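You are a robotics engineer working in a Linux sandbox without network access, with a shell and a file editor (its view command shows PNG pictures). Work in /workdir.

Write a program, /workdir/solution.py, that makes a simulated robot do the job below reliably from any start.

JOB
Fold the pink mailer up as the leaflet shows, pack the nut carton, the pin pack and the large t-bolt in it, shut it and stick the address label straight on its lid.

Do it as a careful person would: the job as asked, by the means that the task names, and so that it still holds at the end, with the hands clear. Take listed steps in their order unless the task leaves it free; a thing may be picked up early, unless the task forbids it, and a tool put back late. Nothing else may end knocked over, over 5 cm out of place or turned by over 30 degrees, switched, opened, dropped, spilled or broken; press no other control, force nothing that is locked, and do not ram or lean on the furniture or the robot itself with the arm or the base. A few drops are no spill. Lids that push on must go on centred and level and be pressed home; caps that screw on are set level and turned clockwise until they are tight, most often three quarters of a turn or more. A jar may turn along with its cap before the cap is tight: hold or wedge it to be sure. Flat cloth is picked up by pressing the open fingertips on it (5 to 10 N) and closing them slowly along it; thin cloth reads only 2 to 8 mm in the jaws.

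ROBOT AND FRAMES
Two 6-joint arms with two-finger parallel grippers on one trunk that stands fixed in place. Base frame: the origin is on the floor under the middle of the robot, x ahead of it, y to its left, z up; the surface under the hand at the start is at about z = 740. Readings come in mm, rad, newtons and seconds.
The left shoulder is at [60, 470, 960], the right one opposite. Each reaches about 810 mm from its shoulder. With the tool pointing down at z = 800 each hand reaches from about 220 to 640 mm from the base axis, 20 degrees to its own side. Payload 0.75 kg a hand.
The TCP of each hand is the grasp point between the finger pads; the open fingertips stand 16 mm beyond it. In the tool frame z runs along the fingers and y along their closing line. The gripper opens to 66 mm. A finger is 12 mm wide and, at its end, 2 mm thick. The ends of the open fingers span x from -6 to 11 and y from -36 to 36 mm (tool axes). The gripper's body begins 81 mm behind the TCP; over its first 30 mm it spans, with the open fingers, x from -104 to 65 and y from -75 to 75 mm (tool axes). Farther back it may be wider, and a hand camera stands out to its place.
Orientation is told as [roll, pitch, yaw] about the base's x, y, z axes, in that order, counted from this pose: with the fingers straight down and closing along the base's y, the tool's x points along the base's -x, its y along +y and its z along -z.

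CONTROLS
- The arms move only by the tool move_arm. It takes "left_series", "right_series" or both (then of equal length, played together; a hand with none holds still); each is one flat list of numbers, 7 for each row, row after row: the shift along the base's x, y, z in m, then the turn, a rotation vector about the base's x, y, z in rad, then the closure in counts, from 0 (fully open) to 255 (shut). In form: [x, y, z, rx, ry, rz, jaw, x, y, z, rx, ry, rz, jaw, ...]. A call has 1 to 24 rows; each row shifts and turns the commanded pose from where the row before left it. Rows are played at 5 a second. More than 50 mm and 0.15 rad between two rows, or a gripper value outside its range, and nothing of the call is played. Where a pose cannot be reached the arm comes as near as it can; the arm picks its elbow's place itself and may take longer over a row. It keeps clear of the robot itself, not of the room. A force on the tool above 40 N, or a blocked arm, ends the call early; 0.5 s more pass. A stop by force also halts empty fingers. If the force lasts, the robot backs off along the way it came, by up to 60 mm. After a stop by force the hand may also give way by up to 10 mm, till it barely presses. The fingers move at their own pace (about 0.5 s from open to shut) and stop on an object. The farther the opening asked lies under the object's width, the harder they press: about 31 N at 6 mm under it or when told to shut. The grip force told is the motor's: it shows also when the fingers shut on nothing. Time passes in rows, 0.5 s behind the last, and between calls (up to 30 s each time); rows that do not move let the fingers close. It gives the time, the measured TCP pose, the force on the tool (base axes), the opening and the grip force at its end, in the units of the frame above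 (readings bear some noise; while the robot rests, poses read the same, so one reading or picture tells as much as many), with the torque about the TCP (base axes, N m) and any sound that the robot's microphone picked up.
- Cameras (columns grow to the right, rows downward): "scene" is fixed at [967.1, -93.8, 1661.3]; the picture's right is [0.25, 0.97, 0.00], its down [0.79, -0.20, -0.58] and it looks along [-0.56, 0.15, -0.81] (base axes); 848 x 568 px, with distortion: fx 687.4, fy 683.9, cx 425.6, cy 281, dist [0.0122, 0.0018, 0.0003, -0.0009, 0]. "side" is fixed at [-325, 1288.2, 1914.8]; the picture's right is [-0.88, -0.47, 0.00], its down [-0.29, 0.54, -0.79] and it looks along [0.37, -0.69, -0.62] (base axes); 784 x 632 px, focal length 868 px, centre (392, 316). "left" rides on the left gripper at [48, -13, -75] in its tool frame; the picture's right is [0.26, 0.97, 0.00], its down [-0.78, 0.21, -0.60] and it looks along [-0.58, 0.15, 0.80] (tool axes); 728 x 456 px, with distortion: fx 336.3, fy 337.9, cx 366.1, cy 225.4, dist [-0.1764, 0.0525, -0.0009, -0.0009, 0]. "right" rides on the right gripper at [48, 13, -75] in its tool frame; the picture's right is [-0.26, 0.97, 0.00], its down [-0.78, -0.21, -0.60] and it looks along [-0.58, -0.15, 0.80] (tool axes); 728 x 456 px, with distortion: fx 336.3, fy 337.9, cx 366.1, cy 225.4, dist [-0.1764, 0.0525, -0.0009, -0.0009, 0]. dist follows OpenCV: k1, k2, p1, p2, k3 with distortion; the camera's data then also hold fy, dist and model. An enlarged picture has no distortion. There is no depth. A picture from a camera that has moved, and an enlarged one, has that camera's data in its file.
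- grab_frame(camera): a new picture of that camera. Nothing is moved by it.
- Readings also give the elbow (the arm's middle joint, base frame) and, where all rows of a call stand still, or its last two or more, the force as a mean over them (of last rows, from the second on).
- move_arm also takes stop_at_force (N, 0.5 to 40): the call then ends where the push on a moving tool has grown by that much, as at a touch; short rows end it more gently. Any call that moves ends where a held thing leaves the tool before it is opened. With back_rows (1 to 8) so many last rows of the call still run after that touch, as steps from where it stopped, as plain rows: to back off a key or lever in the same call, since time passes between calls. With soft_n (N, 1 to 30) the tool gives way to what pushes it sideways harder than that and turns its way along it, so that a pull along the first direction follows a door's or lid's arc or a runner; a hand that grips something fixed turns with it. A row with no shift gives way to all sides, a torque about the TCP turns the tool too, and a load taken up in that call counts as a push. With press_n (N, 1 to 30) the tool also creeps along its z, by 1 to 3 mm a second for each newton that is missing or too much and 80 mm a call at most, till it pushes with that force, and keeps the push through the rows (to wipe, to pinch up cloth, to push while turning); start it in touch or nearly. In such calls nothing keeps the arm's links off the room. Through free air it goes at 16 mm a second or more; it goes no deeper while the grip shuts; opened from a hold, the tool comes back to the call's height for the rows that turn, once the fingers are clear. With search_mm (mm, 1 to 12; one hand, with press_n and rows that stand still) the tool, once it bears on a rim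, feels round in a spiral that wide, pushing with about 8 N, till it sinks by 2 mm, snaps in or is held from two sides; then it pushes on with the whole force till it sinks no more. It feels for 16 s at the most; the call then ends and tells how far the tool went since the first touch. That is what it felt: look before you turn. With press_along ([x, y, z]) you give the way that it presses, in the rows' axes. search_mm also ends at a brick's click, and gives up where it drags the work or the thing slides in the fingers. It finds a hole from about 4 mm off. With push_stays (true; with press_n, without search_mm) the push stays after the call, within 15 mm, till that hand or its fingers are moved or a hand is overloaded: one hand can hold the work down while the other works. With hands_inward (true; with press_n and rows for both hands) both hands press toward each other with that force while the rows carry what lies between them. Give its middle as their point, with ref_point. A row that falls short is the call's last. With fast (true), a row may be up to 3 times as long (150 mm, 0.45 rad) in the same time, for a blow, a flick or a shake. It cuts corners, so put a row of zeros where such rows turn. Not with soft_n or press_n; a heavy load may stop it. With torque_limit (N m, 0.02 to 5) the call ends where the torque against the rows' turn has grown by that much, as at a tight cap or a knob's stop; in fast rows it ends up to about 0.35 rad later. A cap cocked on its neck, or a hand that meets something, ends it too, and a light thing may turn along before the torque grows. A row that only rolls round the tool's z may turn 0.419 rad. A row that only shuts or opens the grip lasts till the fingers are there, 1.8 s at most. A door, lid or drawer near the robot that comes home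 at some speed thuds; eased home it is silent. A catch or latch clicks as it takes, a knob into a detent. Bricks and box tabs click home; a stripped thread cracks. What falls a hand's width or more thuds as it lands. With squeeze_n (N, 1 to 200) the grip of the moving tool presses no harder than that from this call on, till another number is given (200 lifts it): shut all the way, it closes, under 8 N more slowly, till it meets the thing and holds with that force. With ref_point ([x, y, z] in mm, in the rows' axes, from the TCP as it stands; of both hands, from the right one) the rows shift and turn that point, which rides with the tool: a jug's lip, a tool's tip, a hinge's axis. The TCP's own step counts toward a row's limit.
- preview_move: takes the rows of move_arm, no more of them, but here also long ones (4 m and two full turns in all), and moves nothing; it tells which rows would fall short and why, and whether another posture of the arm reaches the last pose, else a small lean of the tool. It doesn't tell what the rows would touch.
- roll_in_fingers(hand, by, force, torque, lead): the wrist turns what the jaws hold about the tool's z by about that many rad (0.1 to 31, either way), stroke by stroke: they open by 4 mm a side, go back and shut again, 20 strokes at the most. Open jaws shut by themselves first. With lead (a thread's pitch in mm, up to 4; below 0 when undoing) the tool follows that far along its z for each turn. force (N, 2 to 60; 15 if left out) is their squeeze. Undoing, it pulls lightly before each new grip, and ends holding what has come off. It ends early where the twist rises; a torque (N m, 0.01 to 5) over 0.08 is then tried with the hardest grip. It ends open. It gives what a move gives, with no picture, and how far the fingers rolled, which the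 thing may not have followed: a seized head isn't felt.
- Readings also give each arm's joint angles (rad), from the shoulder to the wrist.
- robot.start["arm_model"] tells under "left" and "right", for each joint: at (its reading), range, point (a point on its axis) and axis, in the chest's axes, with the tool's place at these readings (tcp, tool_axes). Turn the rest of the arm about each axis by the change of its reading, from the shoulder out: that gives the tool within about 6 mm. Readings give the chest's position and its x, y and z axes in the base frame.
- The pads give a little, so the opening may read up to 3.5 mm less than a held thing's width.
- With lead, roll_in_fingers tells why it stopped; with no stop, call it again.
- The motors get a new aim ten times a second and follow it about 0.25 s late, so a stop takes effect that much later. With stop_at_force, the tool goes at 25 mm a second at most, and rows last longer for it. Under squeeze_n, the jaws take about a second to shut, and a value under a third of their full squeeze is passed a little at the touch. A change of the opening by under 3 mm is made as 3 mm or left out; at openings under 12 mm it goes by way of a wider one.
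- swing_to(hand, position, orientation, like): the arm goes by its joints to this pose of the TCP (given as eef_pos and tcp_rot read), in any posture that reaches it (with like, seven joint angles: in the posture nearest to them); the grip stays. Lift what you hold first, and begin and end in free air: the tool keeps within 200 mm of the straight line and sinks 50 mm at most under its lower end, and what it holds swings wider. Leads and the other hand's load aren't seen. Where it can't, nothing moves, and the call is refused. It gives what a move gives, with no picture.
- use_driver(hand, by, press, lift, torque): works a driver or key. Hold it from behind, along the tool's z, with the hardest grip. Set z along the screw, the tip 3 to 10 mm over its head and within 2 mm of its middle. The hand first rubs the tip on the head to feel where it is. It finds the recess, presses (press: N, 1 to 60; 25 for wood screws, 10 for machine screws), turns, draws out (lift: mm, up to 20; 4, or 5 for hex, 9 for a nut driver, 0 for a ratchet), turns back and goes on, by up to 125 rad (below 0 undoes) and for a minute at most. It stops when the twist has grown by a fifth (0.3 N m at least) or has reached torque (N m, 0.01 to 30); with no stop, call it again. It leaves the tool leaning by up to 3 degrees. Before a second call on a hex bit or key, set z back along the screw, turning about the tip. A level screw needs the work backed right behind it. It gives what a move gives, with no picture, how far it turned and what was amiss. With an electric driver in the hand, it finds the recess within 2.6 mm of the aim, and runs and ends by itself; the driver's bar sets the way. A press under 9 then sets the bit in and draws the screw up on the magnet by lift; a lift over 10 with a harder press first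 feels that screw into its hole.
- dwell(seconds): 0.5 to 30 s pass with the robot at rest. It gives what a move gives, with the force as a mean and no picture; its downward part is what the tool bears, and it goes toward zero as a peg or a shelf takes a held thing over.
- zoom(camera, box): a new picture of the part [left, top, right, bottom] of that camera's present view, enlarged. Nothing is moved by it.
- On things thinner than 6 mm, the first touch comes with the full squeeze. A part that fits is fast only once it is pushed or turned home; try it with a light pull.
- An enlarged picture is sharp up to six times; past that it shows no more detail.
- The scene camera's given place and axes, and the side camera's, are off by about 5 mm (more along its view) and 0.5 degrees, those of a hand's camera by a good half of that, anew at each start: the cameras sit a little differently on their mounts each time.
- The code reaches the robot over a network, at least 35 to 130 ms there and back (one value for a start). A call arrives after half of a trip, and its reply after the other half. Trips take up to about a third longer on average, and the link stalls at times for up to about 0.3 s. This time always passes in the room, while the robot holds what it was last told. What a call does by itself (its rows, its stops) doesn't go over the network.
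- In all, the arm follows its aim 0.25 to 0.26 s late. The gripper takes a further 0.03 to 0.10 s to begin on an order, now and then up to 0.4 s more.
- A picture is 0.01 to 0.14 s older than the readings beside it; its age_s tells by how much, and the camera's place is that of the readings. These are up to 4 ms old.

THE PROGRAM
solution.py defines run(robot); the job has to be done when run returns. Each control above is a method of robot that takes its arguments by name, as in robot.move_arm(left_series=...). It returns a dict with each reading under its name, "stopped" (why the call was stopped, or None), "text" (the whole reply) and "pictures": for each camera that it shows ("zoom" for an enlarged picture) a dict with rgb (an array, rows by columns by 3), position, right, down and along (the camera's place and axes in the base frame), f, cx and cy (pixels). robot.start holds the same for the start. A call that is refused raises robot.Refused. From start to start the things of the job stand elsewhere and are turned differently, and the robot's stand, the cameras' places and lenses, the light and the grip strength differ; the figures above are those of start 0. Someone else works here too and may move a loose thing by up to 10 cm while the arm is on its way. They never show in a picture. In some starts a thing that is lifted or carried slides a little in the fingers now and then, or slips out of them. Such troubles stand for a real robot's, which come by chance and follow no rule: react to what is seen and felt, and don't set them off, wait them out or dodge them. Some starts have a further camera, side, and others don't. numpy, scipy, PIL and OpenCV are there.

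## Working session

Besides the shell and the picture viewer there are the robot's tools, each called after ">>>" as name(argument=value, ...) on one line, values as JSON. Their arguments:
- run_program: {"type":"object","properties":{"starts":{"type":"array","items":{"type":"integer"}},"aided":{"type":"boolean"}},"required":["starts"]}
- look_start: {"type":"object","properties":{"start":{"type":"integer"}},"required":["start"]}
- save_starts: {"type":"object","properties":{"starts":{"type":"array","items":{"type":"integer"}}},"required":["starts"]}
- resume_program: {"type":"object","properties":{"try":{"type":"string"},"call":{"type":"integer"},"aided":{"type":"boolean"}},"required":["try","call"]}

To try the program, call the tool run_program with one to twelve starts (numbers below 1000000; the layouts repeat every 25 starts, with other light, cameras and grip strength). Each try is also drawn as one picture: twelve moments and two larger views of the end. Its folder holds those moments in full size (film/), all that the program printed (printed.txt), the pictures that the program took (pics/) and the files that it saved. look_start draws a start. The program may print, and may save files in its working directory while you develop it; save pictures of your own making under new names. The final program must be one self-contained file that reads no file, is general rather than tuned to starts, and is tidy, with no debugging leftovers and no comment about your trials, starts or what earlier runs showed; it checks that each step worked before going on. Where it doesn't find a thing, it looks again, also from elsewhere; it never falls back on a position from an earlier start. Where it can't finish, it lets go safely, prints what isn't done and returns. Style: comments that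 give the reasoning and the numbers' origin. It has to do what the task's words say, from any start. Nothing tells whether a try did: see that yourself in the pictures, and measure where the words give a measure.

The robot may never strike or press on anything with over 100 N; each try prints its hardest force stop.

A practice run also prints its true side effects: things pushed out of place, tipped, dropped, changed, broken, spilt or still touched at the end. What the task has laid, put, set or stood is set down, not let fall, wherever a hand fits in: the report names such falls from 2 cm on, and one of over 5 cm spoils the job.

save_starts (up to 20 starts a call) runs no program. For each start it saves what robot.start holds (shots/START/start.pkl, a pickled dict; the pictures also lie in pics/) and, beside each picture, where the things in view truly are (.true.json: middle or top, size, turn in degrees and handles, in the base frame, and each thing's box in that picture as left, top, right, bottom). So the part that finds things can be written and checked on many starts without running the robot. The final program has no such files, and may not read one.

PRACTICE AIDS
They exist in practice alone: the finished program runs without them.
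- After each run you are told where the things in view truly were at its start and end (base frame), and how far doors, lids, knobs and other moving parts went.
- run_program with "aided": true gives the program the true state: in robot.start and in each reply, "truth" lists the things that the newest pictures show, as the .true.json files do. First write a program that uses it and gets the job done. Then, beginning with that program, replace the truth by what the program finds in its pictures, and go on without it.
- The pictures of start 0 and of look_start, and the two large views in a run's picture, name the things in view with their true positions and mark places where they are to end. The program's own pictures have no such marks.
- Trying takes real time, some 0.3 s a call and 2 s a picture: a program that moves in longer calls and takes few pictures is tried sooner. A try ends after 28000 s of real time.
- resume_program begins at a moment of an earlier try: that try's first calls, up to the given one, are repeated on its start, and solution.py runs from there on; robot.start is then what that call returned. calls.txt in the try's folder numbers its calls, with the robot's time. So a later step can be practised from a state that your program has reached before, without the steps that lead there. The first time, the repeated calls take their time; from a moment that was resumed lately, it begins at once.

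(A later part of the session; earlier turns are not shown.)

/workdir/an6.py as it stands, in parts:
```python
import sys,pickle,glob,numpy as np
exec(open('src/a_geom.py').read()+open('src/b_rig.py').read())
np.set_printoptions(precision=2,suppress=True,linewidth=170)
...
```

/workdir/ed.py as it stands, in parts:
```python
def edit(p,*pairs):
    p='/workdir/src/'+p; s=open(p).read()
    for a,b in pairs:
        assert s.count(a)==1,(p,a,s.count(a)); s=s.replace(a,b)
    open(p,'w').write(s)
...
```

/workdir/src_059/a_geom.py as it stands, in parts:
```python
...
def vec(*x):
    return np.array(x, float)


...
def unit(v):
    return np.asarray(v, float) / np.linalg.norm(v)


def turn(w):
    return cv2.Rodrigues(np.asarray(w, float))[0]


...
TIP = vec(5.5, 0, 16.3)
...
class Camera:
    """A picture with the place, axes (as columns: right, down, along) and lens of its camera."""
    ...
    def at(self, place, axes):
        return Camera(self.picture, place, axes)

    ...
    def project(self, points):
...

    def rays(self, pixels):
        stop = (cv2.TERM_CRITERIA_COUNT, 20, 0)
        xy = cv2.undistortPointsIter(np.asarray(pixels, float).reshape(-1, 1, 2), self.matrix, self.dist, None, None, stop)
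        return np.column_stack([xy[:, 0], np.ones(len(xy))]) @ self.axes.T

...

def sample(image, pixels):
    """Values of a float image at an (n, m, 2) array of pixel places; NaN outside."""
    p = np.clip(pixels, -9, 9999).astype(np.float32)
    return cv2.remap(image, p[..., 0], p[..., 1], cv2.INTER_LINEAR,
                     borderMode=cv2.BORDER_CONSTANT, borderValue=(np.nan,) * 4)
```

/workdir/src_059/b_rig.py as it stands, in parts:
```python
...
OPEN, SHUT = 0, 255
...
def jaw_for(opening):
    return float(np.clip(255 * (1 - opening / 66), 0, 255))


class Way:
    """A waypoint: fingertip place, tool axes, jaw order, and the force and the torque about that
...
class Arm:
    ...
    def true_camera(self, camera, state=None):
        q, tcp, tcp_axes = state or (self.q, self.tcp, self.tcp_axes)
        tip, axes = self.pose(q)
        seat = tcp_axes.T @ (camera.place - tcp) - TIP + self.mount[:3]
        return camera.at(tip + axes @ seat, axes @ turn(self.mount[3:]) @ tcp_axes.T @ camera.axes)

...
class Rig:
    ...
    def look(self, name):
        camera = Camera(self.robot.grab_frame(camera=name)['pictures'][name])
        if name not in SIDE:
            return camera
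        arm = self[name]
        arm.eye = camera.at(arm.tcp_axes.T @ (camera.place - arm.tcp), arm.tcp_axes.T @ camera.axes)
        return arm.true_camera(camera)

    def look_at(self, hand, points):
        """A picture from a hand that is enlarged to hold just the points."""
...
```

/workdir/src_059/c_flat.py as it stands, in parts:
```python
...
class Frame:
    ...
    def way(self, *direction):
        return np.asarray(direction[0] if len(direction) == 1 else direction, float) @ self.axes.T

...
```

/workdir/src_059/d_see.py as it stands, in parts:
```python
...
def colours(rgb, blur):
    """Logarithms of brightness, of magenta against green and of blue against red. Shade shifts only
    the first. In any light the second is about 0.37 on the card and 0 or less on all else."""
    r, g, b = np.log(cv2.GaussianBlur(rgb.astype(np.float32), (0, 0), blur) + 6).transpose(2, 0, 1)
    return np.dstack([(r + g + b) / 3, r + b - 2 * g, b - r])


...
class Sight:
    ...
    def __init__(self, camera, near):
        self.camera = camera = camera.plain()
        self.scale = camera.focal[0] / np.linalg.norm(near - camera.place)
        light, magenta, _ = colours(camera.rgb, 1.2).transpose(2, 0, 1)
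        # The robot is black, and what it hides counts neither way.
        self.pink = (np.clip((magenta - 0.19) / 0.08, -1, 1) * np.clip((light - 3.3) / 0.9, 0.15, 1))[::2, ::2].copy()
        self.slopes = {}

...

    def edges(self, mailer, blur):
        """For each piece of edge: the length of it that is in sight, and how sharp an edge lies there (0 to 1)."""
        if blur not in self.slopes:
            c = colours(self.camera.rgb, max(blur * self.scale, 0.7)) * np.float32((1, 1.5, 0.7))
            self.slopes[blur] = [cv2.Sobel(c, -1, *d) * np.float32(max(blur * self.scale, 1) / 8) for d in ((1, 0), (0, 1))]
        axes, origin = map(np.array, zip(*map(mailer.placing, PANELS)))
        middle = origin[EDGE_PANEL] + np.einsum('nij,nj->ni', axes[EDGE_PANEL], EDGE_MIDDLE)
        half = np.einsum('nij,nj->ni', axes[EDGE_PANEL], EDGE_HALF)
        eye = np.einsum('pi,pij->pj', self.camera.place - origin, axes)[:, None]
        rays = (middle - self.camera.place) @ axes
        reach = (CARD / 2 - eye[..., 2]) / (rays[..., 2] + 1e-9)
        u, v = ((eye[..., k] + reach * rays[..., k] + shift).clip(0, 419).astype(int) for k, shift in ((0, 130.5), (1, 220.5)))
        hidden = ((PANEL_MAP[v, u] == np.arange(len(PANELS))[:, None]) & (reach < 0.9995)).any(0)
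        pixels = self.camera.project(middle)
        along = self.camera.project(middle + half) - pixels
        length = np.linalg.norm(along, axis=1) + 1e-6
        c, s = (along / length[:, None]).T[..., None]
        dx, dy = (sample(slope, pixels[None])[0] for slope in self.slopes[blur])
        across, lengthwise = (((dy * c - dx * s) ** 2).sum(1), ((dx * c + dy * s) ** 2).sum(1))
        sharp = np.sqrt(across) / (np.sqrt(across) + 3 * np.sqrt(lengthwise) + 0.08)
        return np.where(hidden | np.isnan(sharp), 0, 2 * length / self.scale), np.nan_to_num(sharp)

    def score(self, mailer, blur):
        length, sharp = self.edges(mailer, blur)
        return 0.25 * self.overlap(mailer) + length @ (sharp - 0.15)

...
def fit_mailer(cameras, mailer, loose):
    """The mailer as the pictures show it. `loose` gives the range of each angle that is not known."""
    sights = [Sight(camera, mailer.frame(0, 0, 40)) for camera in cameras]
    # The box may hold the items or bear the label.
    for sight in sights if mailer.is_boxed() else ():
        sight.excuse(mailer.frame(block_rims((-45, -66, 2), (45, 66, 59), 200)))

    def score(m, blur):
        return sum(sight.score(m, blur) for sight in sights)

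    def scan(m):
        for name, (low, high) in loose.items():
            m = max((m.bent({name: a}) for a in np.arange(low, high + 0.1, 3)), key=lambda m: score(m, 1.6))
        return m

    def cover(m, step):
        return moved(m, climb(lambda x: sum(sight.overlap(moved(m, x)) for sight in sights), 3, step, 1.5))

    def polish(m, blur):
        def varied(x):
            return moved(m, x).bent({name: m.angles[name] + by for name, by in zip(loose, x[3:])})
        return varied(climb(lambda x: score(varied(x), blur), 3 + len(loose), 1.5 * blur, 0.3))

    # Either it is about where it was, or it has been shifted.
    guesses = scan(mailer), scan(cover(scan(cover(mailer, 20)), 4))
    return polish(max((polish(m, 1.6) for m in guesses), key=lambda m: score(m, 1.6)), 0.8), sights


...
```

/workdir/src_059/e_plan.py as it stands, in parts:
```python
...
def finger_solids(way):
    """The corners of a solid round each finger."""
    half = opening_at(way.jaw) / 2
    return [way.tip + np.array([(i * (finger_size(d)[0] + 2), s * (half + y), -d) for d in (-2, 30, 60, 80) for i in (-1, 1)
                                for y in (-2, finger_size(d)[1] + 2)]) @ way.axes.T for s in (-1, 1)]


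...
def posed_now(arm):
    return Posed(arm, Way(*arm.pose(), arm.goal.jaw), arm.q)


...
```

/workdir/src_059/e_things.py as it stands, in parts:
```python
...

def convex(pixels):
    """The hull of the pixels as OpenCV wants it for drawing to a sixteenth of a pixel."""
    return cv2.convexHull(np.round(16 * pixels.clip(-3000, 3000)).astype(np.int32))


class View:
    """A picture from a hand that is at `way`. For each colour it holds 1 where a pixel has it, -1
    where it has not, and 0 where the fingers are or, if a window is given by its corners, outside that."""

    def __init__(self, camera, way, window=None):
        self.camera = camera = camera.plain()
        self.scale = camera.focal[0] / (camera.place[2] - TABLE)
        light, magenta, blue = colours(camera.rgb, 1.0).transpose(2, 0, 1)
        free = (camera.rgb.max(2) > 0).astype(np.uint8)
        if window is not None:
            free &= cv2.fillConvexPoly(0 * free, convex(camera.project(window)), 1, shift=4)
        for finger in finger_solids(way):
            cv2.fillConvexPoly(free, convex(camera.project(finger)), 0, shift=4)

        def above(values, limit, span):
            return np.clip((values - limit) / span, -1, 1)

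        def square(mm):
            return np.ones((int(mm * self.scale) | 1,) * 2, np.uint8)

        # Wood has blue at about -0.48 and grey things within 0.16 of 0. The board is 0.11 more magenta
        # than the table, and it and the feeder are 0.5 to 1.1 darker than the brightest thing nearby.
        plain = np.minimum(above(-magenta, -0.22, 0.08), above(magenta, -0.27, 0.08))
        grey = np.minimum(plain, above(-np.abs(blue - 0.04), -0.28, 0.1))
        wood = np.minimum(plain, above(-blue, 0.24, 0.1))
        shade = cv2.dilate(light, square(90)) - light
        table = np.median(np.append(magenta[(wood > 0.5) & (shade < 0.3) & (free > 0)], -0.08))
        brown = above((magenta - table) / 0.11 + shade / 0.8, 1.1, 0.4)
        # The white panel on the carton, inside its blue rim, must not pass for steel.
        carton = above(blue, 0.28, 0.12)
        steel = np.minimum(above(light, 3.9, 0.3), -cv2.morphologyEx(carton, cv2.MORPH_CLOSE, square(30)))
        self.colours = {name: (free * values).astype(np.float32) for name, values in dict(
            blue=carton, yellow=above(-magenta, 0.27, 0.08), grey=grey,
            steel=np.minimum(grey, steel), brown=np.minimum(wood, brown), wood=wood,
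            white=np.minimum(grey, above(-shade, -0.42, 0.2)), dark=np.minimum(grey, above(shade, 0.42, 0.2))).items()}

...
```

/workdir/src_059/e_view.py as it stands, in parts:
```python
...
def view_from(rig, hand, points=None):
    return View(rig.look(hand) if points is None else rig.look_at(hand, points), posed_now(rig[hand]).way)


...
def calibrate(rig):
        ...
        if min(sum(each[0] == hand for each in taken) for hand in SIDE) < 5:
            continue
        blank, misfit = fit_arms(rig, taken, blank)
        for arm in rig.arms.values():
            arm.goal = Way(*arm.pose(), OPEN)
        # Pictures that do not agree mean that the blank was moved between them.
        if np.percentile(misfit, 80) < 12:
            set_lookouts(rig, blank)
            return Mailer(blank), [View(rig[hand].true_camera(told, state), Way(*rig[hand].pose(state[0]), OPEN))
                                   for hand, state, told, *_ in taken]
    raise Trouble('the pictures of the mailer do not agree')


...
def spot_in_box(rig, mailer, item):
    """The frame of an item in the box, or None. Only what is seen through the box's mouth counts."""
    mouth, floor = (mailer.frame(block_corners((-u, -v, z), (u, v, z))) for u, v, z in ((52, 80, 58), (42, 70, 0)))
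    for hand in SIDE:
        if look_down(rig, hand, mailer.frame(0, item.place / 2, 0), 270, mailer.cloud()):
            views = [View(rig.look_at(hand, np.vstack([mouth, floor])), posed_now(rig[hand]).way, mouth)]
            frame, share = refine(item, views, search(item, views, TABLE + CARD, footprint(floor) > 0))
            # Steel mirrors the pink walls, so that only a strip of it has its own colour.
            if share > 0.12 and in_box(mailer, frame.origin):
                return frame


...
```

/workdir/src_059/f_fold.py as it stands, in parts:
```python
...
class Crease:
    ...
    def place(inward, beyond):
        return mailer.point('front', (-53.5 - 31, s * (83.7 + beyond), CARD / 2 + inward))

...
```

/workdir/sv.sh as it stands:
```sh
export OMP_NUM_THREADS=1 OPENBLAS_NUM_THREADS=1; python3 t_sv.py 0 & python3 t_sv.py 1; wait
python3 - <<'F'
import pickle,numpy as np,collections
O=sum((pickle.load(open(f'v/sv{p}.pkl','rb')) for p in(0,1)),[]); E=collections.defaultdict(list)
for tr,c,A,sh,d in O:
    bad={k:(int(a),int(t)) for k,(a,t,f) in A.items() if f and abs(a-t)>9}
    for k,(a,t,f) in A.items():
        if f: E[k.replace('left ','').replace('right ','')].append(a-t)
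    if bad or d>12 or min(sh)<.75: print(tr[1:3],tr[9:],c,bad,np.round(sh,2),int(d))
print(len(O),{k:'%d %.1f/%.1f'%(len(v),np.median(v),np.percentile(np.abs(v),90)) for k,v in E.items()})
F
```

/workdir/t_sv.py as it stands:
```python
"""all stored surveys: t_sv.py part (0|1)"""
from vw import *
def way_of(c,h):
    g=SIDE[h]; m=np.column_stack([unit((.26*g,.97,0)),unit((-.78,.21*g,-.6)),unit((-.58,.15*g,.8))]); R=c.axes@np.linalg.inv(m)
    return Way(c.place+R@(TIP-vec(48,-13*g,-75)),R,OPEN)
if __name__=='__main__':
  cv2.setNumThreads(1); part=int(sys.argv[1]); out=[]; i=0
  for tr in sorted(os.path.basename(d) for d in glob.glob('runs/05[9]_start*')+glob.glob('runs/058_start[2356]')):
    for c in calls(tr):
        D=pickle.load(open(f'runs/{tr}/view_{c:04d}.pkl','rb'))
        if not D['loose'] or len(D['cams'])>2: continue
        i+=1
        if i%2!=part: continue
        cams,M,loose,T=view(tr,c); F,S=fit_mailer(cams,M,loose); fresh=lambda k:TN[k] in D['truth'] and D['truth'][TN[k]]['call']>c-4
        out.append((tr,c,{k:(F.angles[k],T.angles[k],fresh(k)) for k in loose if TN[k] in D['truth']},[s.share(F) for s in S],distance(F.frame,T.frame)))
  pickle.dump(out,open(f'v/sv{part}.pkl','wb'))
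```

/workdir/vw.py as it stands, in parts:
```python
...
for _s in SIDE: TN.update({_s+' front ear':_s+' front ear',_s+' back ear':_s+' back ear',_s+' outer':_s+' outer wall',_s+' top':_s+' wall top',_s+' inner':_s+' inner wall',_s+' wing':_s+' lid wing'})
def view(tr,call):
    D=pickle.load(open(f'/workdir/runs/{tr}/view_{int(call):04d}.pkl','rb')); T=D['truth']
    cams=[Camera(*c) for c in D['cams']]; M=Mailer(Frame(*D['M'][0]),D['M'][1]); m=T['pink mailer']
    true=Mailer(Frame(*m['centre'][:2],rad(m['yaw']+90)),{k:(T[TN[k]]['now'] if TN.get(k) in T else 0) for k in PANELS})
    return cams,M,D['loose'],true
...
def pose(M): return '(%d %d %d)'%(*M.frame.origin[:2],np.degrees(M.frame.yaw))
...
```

```bash
cd /workdir && python3 - <<'E'
from ed import *
edit('a_geom.py',
('''    def rays(self, pixels):''','''    def unhidden(self):
        """1 for each pixel that shows more than the hand's own fingers, else 0."""
        free = (self.rgb.max(2) > 0).astype(np.uint8)
        for finger in self.picture.get('fingers', ()):
            cv2.fillConvexPoly(free, convex(self.project(finger)), 0, shift=4)
        return free

    def rays(self, pixels):'''),
('''def sample(image, pixels):''','''def convex(pixels):
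    """The hull of the pixels as OpenCV wants it for drawing to a sixteenth of a pixel."""
    return cv2.convexHull(np.round(16 * pixels.clip(-3000, 3000)).astype(np.int32))


def sample(image, pixels):'''))
edit('b_rig.py',
('''        return camera.at(tip + axes @ seat, axes @ turn(self.mount[3:]) @ tcp_axes.T @ camera.axes)''',
'''        picture = dict(camera.picture, fingers=finger_solids(Way(tip, axes, jaw_for(self.opening))))
        return Camera(picture, tip + axes @ seat, axes @ turn(self.mount[3:]) @ tcp_axes.T @ camera.axes)'''))
edit('e_things.py',
('''def convex(pixels):
    """The hull of the pixels as OpenCV wants it for drawing to a sixteenth of a pixel."""
    return cv2.convexHull(np.round(16 * pixels.clip(-3000, 3000)).astype(np.int32))


''',''),
('''    """A picture from a hand that is at `way`. For each colour it holds 1 where a pixel has it, -1
    where it has not, and 0 where the fingers are or, if a window is given by its corners, outside that."""

    def __init__(self, camera, way, window=None):''','''    """A picture from a hand. For each colour it holds 1 where a pixel has it, -1 where it has not, and
    0 where the fingers are or, if the corners of the box's mouth are given, outside that."""

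    def __init__(self, camera, mouth=None):'''),
('''        free = (camera.rgb.max(2) > 0).astype(np.uint8)
        if window is not None:
            free &= cv2.fillConvexPoly(0 * free, convex(camera.project(window)), 1, shift=4)
        for finger in finger_solids(way):
            cv2.fillConvexPoly(free, convex(camera.project(finger)), 0, shift=4)
''','''        free = camera.unhidden()
        if mouth is not None:
            free &= cv2.fillConvexPoly(0 * free, convex(camera.project(mouth)), 1, shift=4)
'''),
('''        steel = np.minimum(above(light, 3.9, 0.3), -cv2.morphologyEx(carton, cv2.MORPH_CLOSE, square(30)))
''','''        steel = np.minimum(grey, above(light, 3.9, 0.3))
        if mouth is not None:
            # In the box steel mirrors the pink walls, but it is paler than they are.
            card = np.median(np.append(magenta[(magenta > 0.2) & (free > 0)], 0.37))
            steel = np.minimum(above(card - cv2.blur(magenta, square(4).shape), 0.09, 0.05), above(magenta, -0.2, 0.08))
        steel = np.minimum(steel, -cv2.morphologyEx(carton, cv2.MORPH_CLOSE, square(30)))
'''),
("steel=np.minimum(grey, steel), brown","steel=steel, brown"))
edit('e_view.py',
("    return View(rig.look(hand) if points is None else rig.look_at(hand, points), posed_now(rig[hand]).way)","    return View(rig.look(hand) if points is None else rig.look_at(hand, points))"),
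('''[View(rig[hand].true_camera(told, state), Way(*rig[hand].pose(state[0]), OPEN))
                                   for hand, state, told, *_ in taken]''','''[View(rig[hand].true_camera(told, state)) for hand, state, told, *_ in taken]'''),
("np.vstack([mouth, floor])), posed_now(rig[hand]).way, mouth)]","np.vstack([mouth, floor])), mouth)]"))
edit('d_see.py',
('''    r, g, b = np.log(cv2.GaussianBlur(rgb.astype(np.float32), (0, 0), blur) + 6).transpose(2, 0, 1)
''','''    r, g, b = np.log(cv2.GaussianBlur(rgb.astype(np.float32), (0, 0), blur) + 6).transpose(2, 0, 1)
'''),
('''        light, magenta, _ = colours(camera.rgb, 1.2).transpose(2, 0, 1)
        # The robot is black, and what it hides counts neither way.
        self.pink = (np.clip((magenta - 0.19) / 0.08, -1, 1) * np.clip((light - 3.3) / 0.9, 0.15, 1))[::2, ::2].copy()
        self.slopes = {}''','''        light, magenta, blue = colours(camera.rgb, 1.2).transpose(2, 0, 1)
        pink = np.clip((magenta - 0.19) / 0.08, -1, 1)
        # Where red is overexposed, only blue against green tells the card (0.05) from wood (-0.28), and less surely.
        pink = np.where(camera.rgb[..., 0] > 248, np.maximum(pink, np.clip(((magenta + blue) / 2 + 0.08) / 0.08, -1, 0.5)), pink)
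        # The robot is black, and what it hides counts neither way.
        self.free = camera.unhidden().astype(np.float32)
        self.pink = (pink * np.clip((light - 3.3) / 0.9, 0.15, 1) * self.free)[::2, ::2].copy()
        self.slopes = {}'''),
('''    def edges(self, mailer, blur):
        """For each piece of edge: the length of it that is in sight, and how sharp an edge lies there (0 to 1)."""''',
'''    def edges(self, mailer, blur):
        """For each piece of edge that is in sight: its length, how sharp an edge lies there (0 to 1), and
        its place and direction in the picture."""'''),
('''        return np.where(hidden | np.isnan(sharp), 0, 2 * length / self.scale), np.nan_to_num(sharp)

    def score(self, mailer, blur):
        length, sharp = self.edges(mailer, blur)
''','''        shown = ~hidden & ~np.isnan(sharp) & (sample(self.free, pixels[None])[0] > 0)
        return 2 * length[shown] / self.scale, sharp[shown], np.hstack([pixels / self.scale, 3 * (c * c - s * s), 6 * c * s])[shown]

    def score(self, mailer, blur, once=False):
        """With `once`, pieces that fall on one another share their edge. Else a panel would gain by
        hiding edge-on behind another."""
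        length, sharp, places = self.edges(mailer, blur)
        if once:
            length = length / ((1 - cdist(places, places) / 4).clip(0) @ length / 4).clip(1)
'''),
('''    def score(m, blur):
        return sum(sight.score(m, blur) for sight in sights)
''','''    def score(m, blur=1.6, once=True):
        return sum(sight.score(m, blur, once) for sight in sights)
'''),
("np.arange(low, high + 0.1, 3)), key=lambda m: score(m, 1.6))","np.arange(low, high + 0.1, 3)), key=score)"),
("score(varied(x), blur), 3","score(varied(x), blur, False), 3"),
("for m in guesses), key=lambda m: score(m, 1.6)), 0.8)","for m in guesses), key=score), 0.8)"))
edit('../t_sv.py',("cams,M,loose,T=view(tr,c); F,S","cams,M,loose,T=view(tr,c); F,S"))
edit('../vw.py',("    cams=[Camera(*c) for c in D['cams']]; M=","    cams=[Camera(*c) for c in D['cams']]; [fingers(c) for c in cams if 'fingers' not in c.picture and c.place[2]<1400]; M="),
("def view(tr,call):","""def fingers(c):
    # zooms keep the axes of the camera; the hand is told by the side on which the tool's x is level
    best=None
    for g in (1,-1):
        m=np.column_stack([unit((.26*g,.97,0)),unit((-.78,.21*g,-.6)),unit((-.58,.15*g,.8))]); R=c.axes@np.linalg.inv(m)
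        if best is None or abs(R[2,1])<best[0]: best=abs(R[2,1]),Way(c.place+R@(TIP-vec(48,-13*g,-75)),R,OPEN)
    c.picture['fingers']=finger_solids(best[1])
def view(tr,call):"""))
E
time bash sv.sh; python3 vw.py 059_start12:-4 059_start13:-4 059_start9:368 059_start9:719
```

```text
58 5 588 {'left inner': (69, 105)} [0.93 0.95] 6
59 14 1215 {'flap': (99, 65)} [0.75 0.79] 70
59 8 1143 {'flap': (59, 69)} [0.94 0.97] 6
59 7 808 {'flap': (151, 66)} [0.9  0.95] 0
302 {'inner': '26 0.7/2.9', 'front ear': '57 1.1/4.4', 'back': '84 0.1/2.2', 'back ear': '33 0.5/3.3', 'lid': '46 1.4/3.1', 'wing': '21 1.0/5.3', 'flap': '22 -1.9/9.7'}
059_start12:-4 from (289 -28 -12) fit (288 -28 -12) true (284 -31 -13) {} [0.97, 0.91]
059_start13:-4 from (368 -21 -17) fit (369 -22 -17) true (365 -23 -18) {} [0.97, 0.79]
059_start9:368 from (382 -8 -6) fit (382 -10 -6) true (381 -9 -6) {'front': (80, 79), 'left front ear': (100, 94)} [0.96, 0.94]
059_start9:719 from (390 -22 -10) fit (388 -26 -10) true (387 -24 -10) {'lid': (-1, -1), 'left wing': (102, 96)} [0.92, 0.87]
real	2m21.927s
user	4m35.322s
sys	0m0.829s
```

```bash
cd /workdir; ls; wc -l src/*.py
```

```text
__pycache__
an1.py
an2.py
an20.py
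an3.py
an30.py
an31.py
an4.py
an5.py
an6.py
an7.py
an8.py
an9.py
base.py
build.sh
cal.pkl
cal1.pkl
cal1.py
cal2.py
cal3.py
cp0_cal.pkl
e1.py
e10.py
e11.py
e12.py
e13.py
e14.py
e15.py
e16.py
e17.py
e18.py
e19.py
e2.py
e20.py
e21.py
e22.py
e23.py
e24.py
e25.py
e26.py
e27.py
e28.py
e29.py
e3.py
e30.py
e31.py
e32.py
e33.py
e4.py
e40.py
e5.py
e50.py
e6.py
e7.py
e8.py
e9.py
ed.py
feas.py
hp.py
hp2.py
last.sh
lib.py
maps.py
mock.py
model.py
montage.py
mos.py
ov.py
pics
room.py
rooms.pkl
runs
seq.py
shots
showmaps.py
solution.py
src
src_0500
src_059
src_1140
st.py
start0
summ.py
summ2.py
sv.sh
t1.py
t10.py
t2.py
t3.py
t5.py
t6.py
t7.py
t8.py
t9.py
t_box.py
t_fit.py
t_rough.py
t_sv.py
t_tab.py
t_things.py
top.py
v
vv.py
vw.py
w1.py
why.py
   196 src/a_geom.py
   223 src/b_rig.py
   121 src/c_flat.py
    94 src/d_mailer.py
   160 src/d_see.py
   241 src/e_plan.py
   206 src/e_things.py
   218 src/e_view.py
   573 src/f_fold.py
   245 src/g_pack.py
   120 src/h_label.py
   228 src/i_main.py
   141 src/z_dev.py
  2766 total
```

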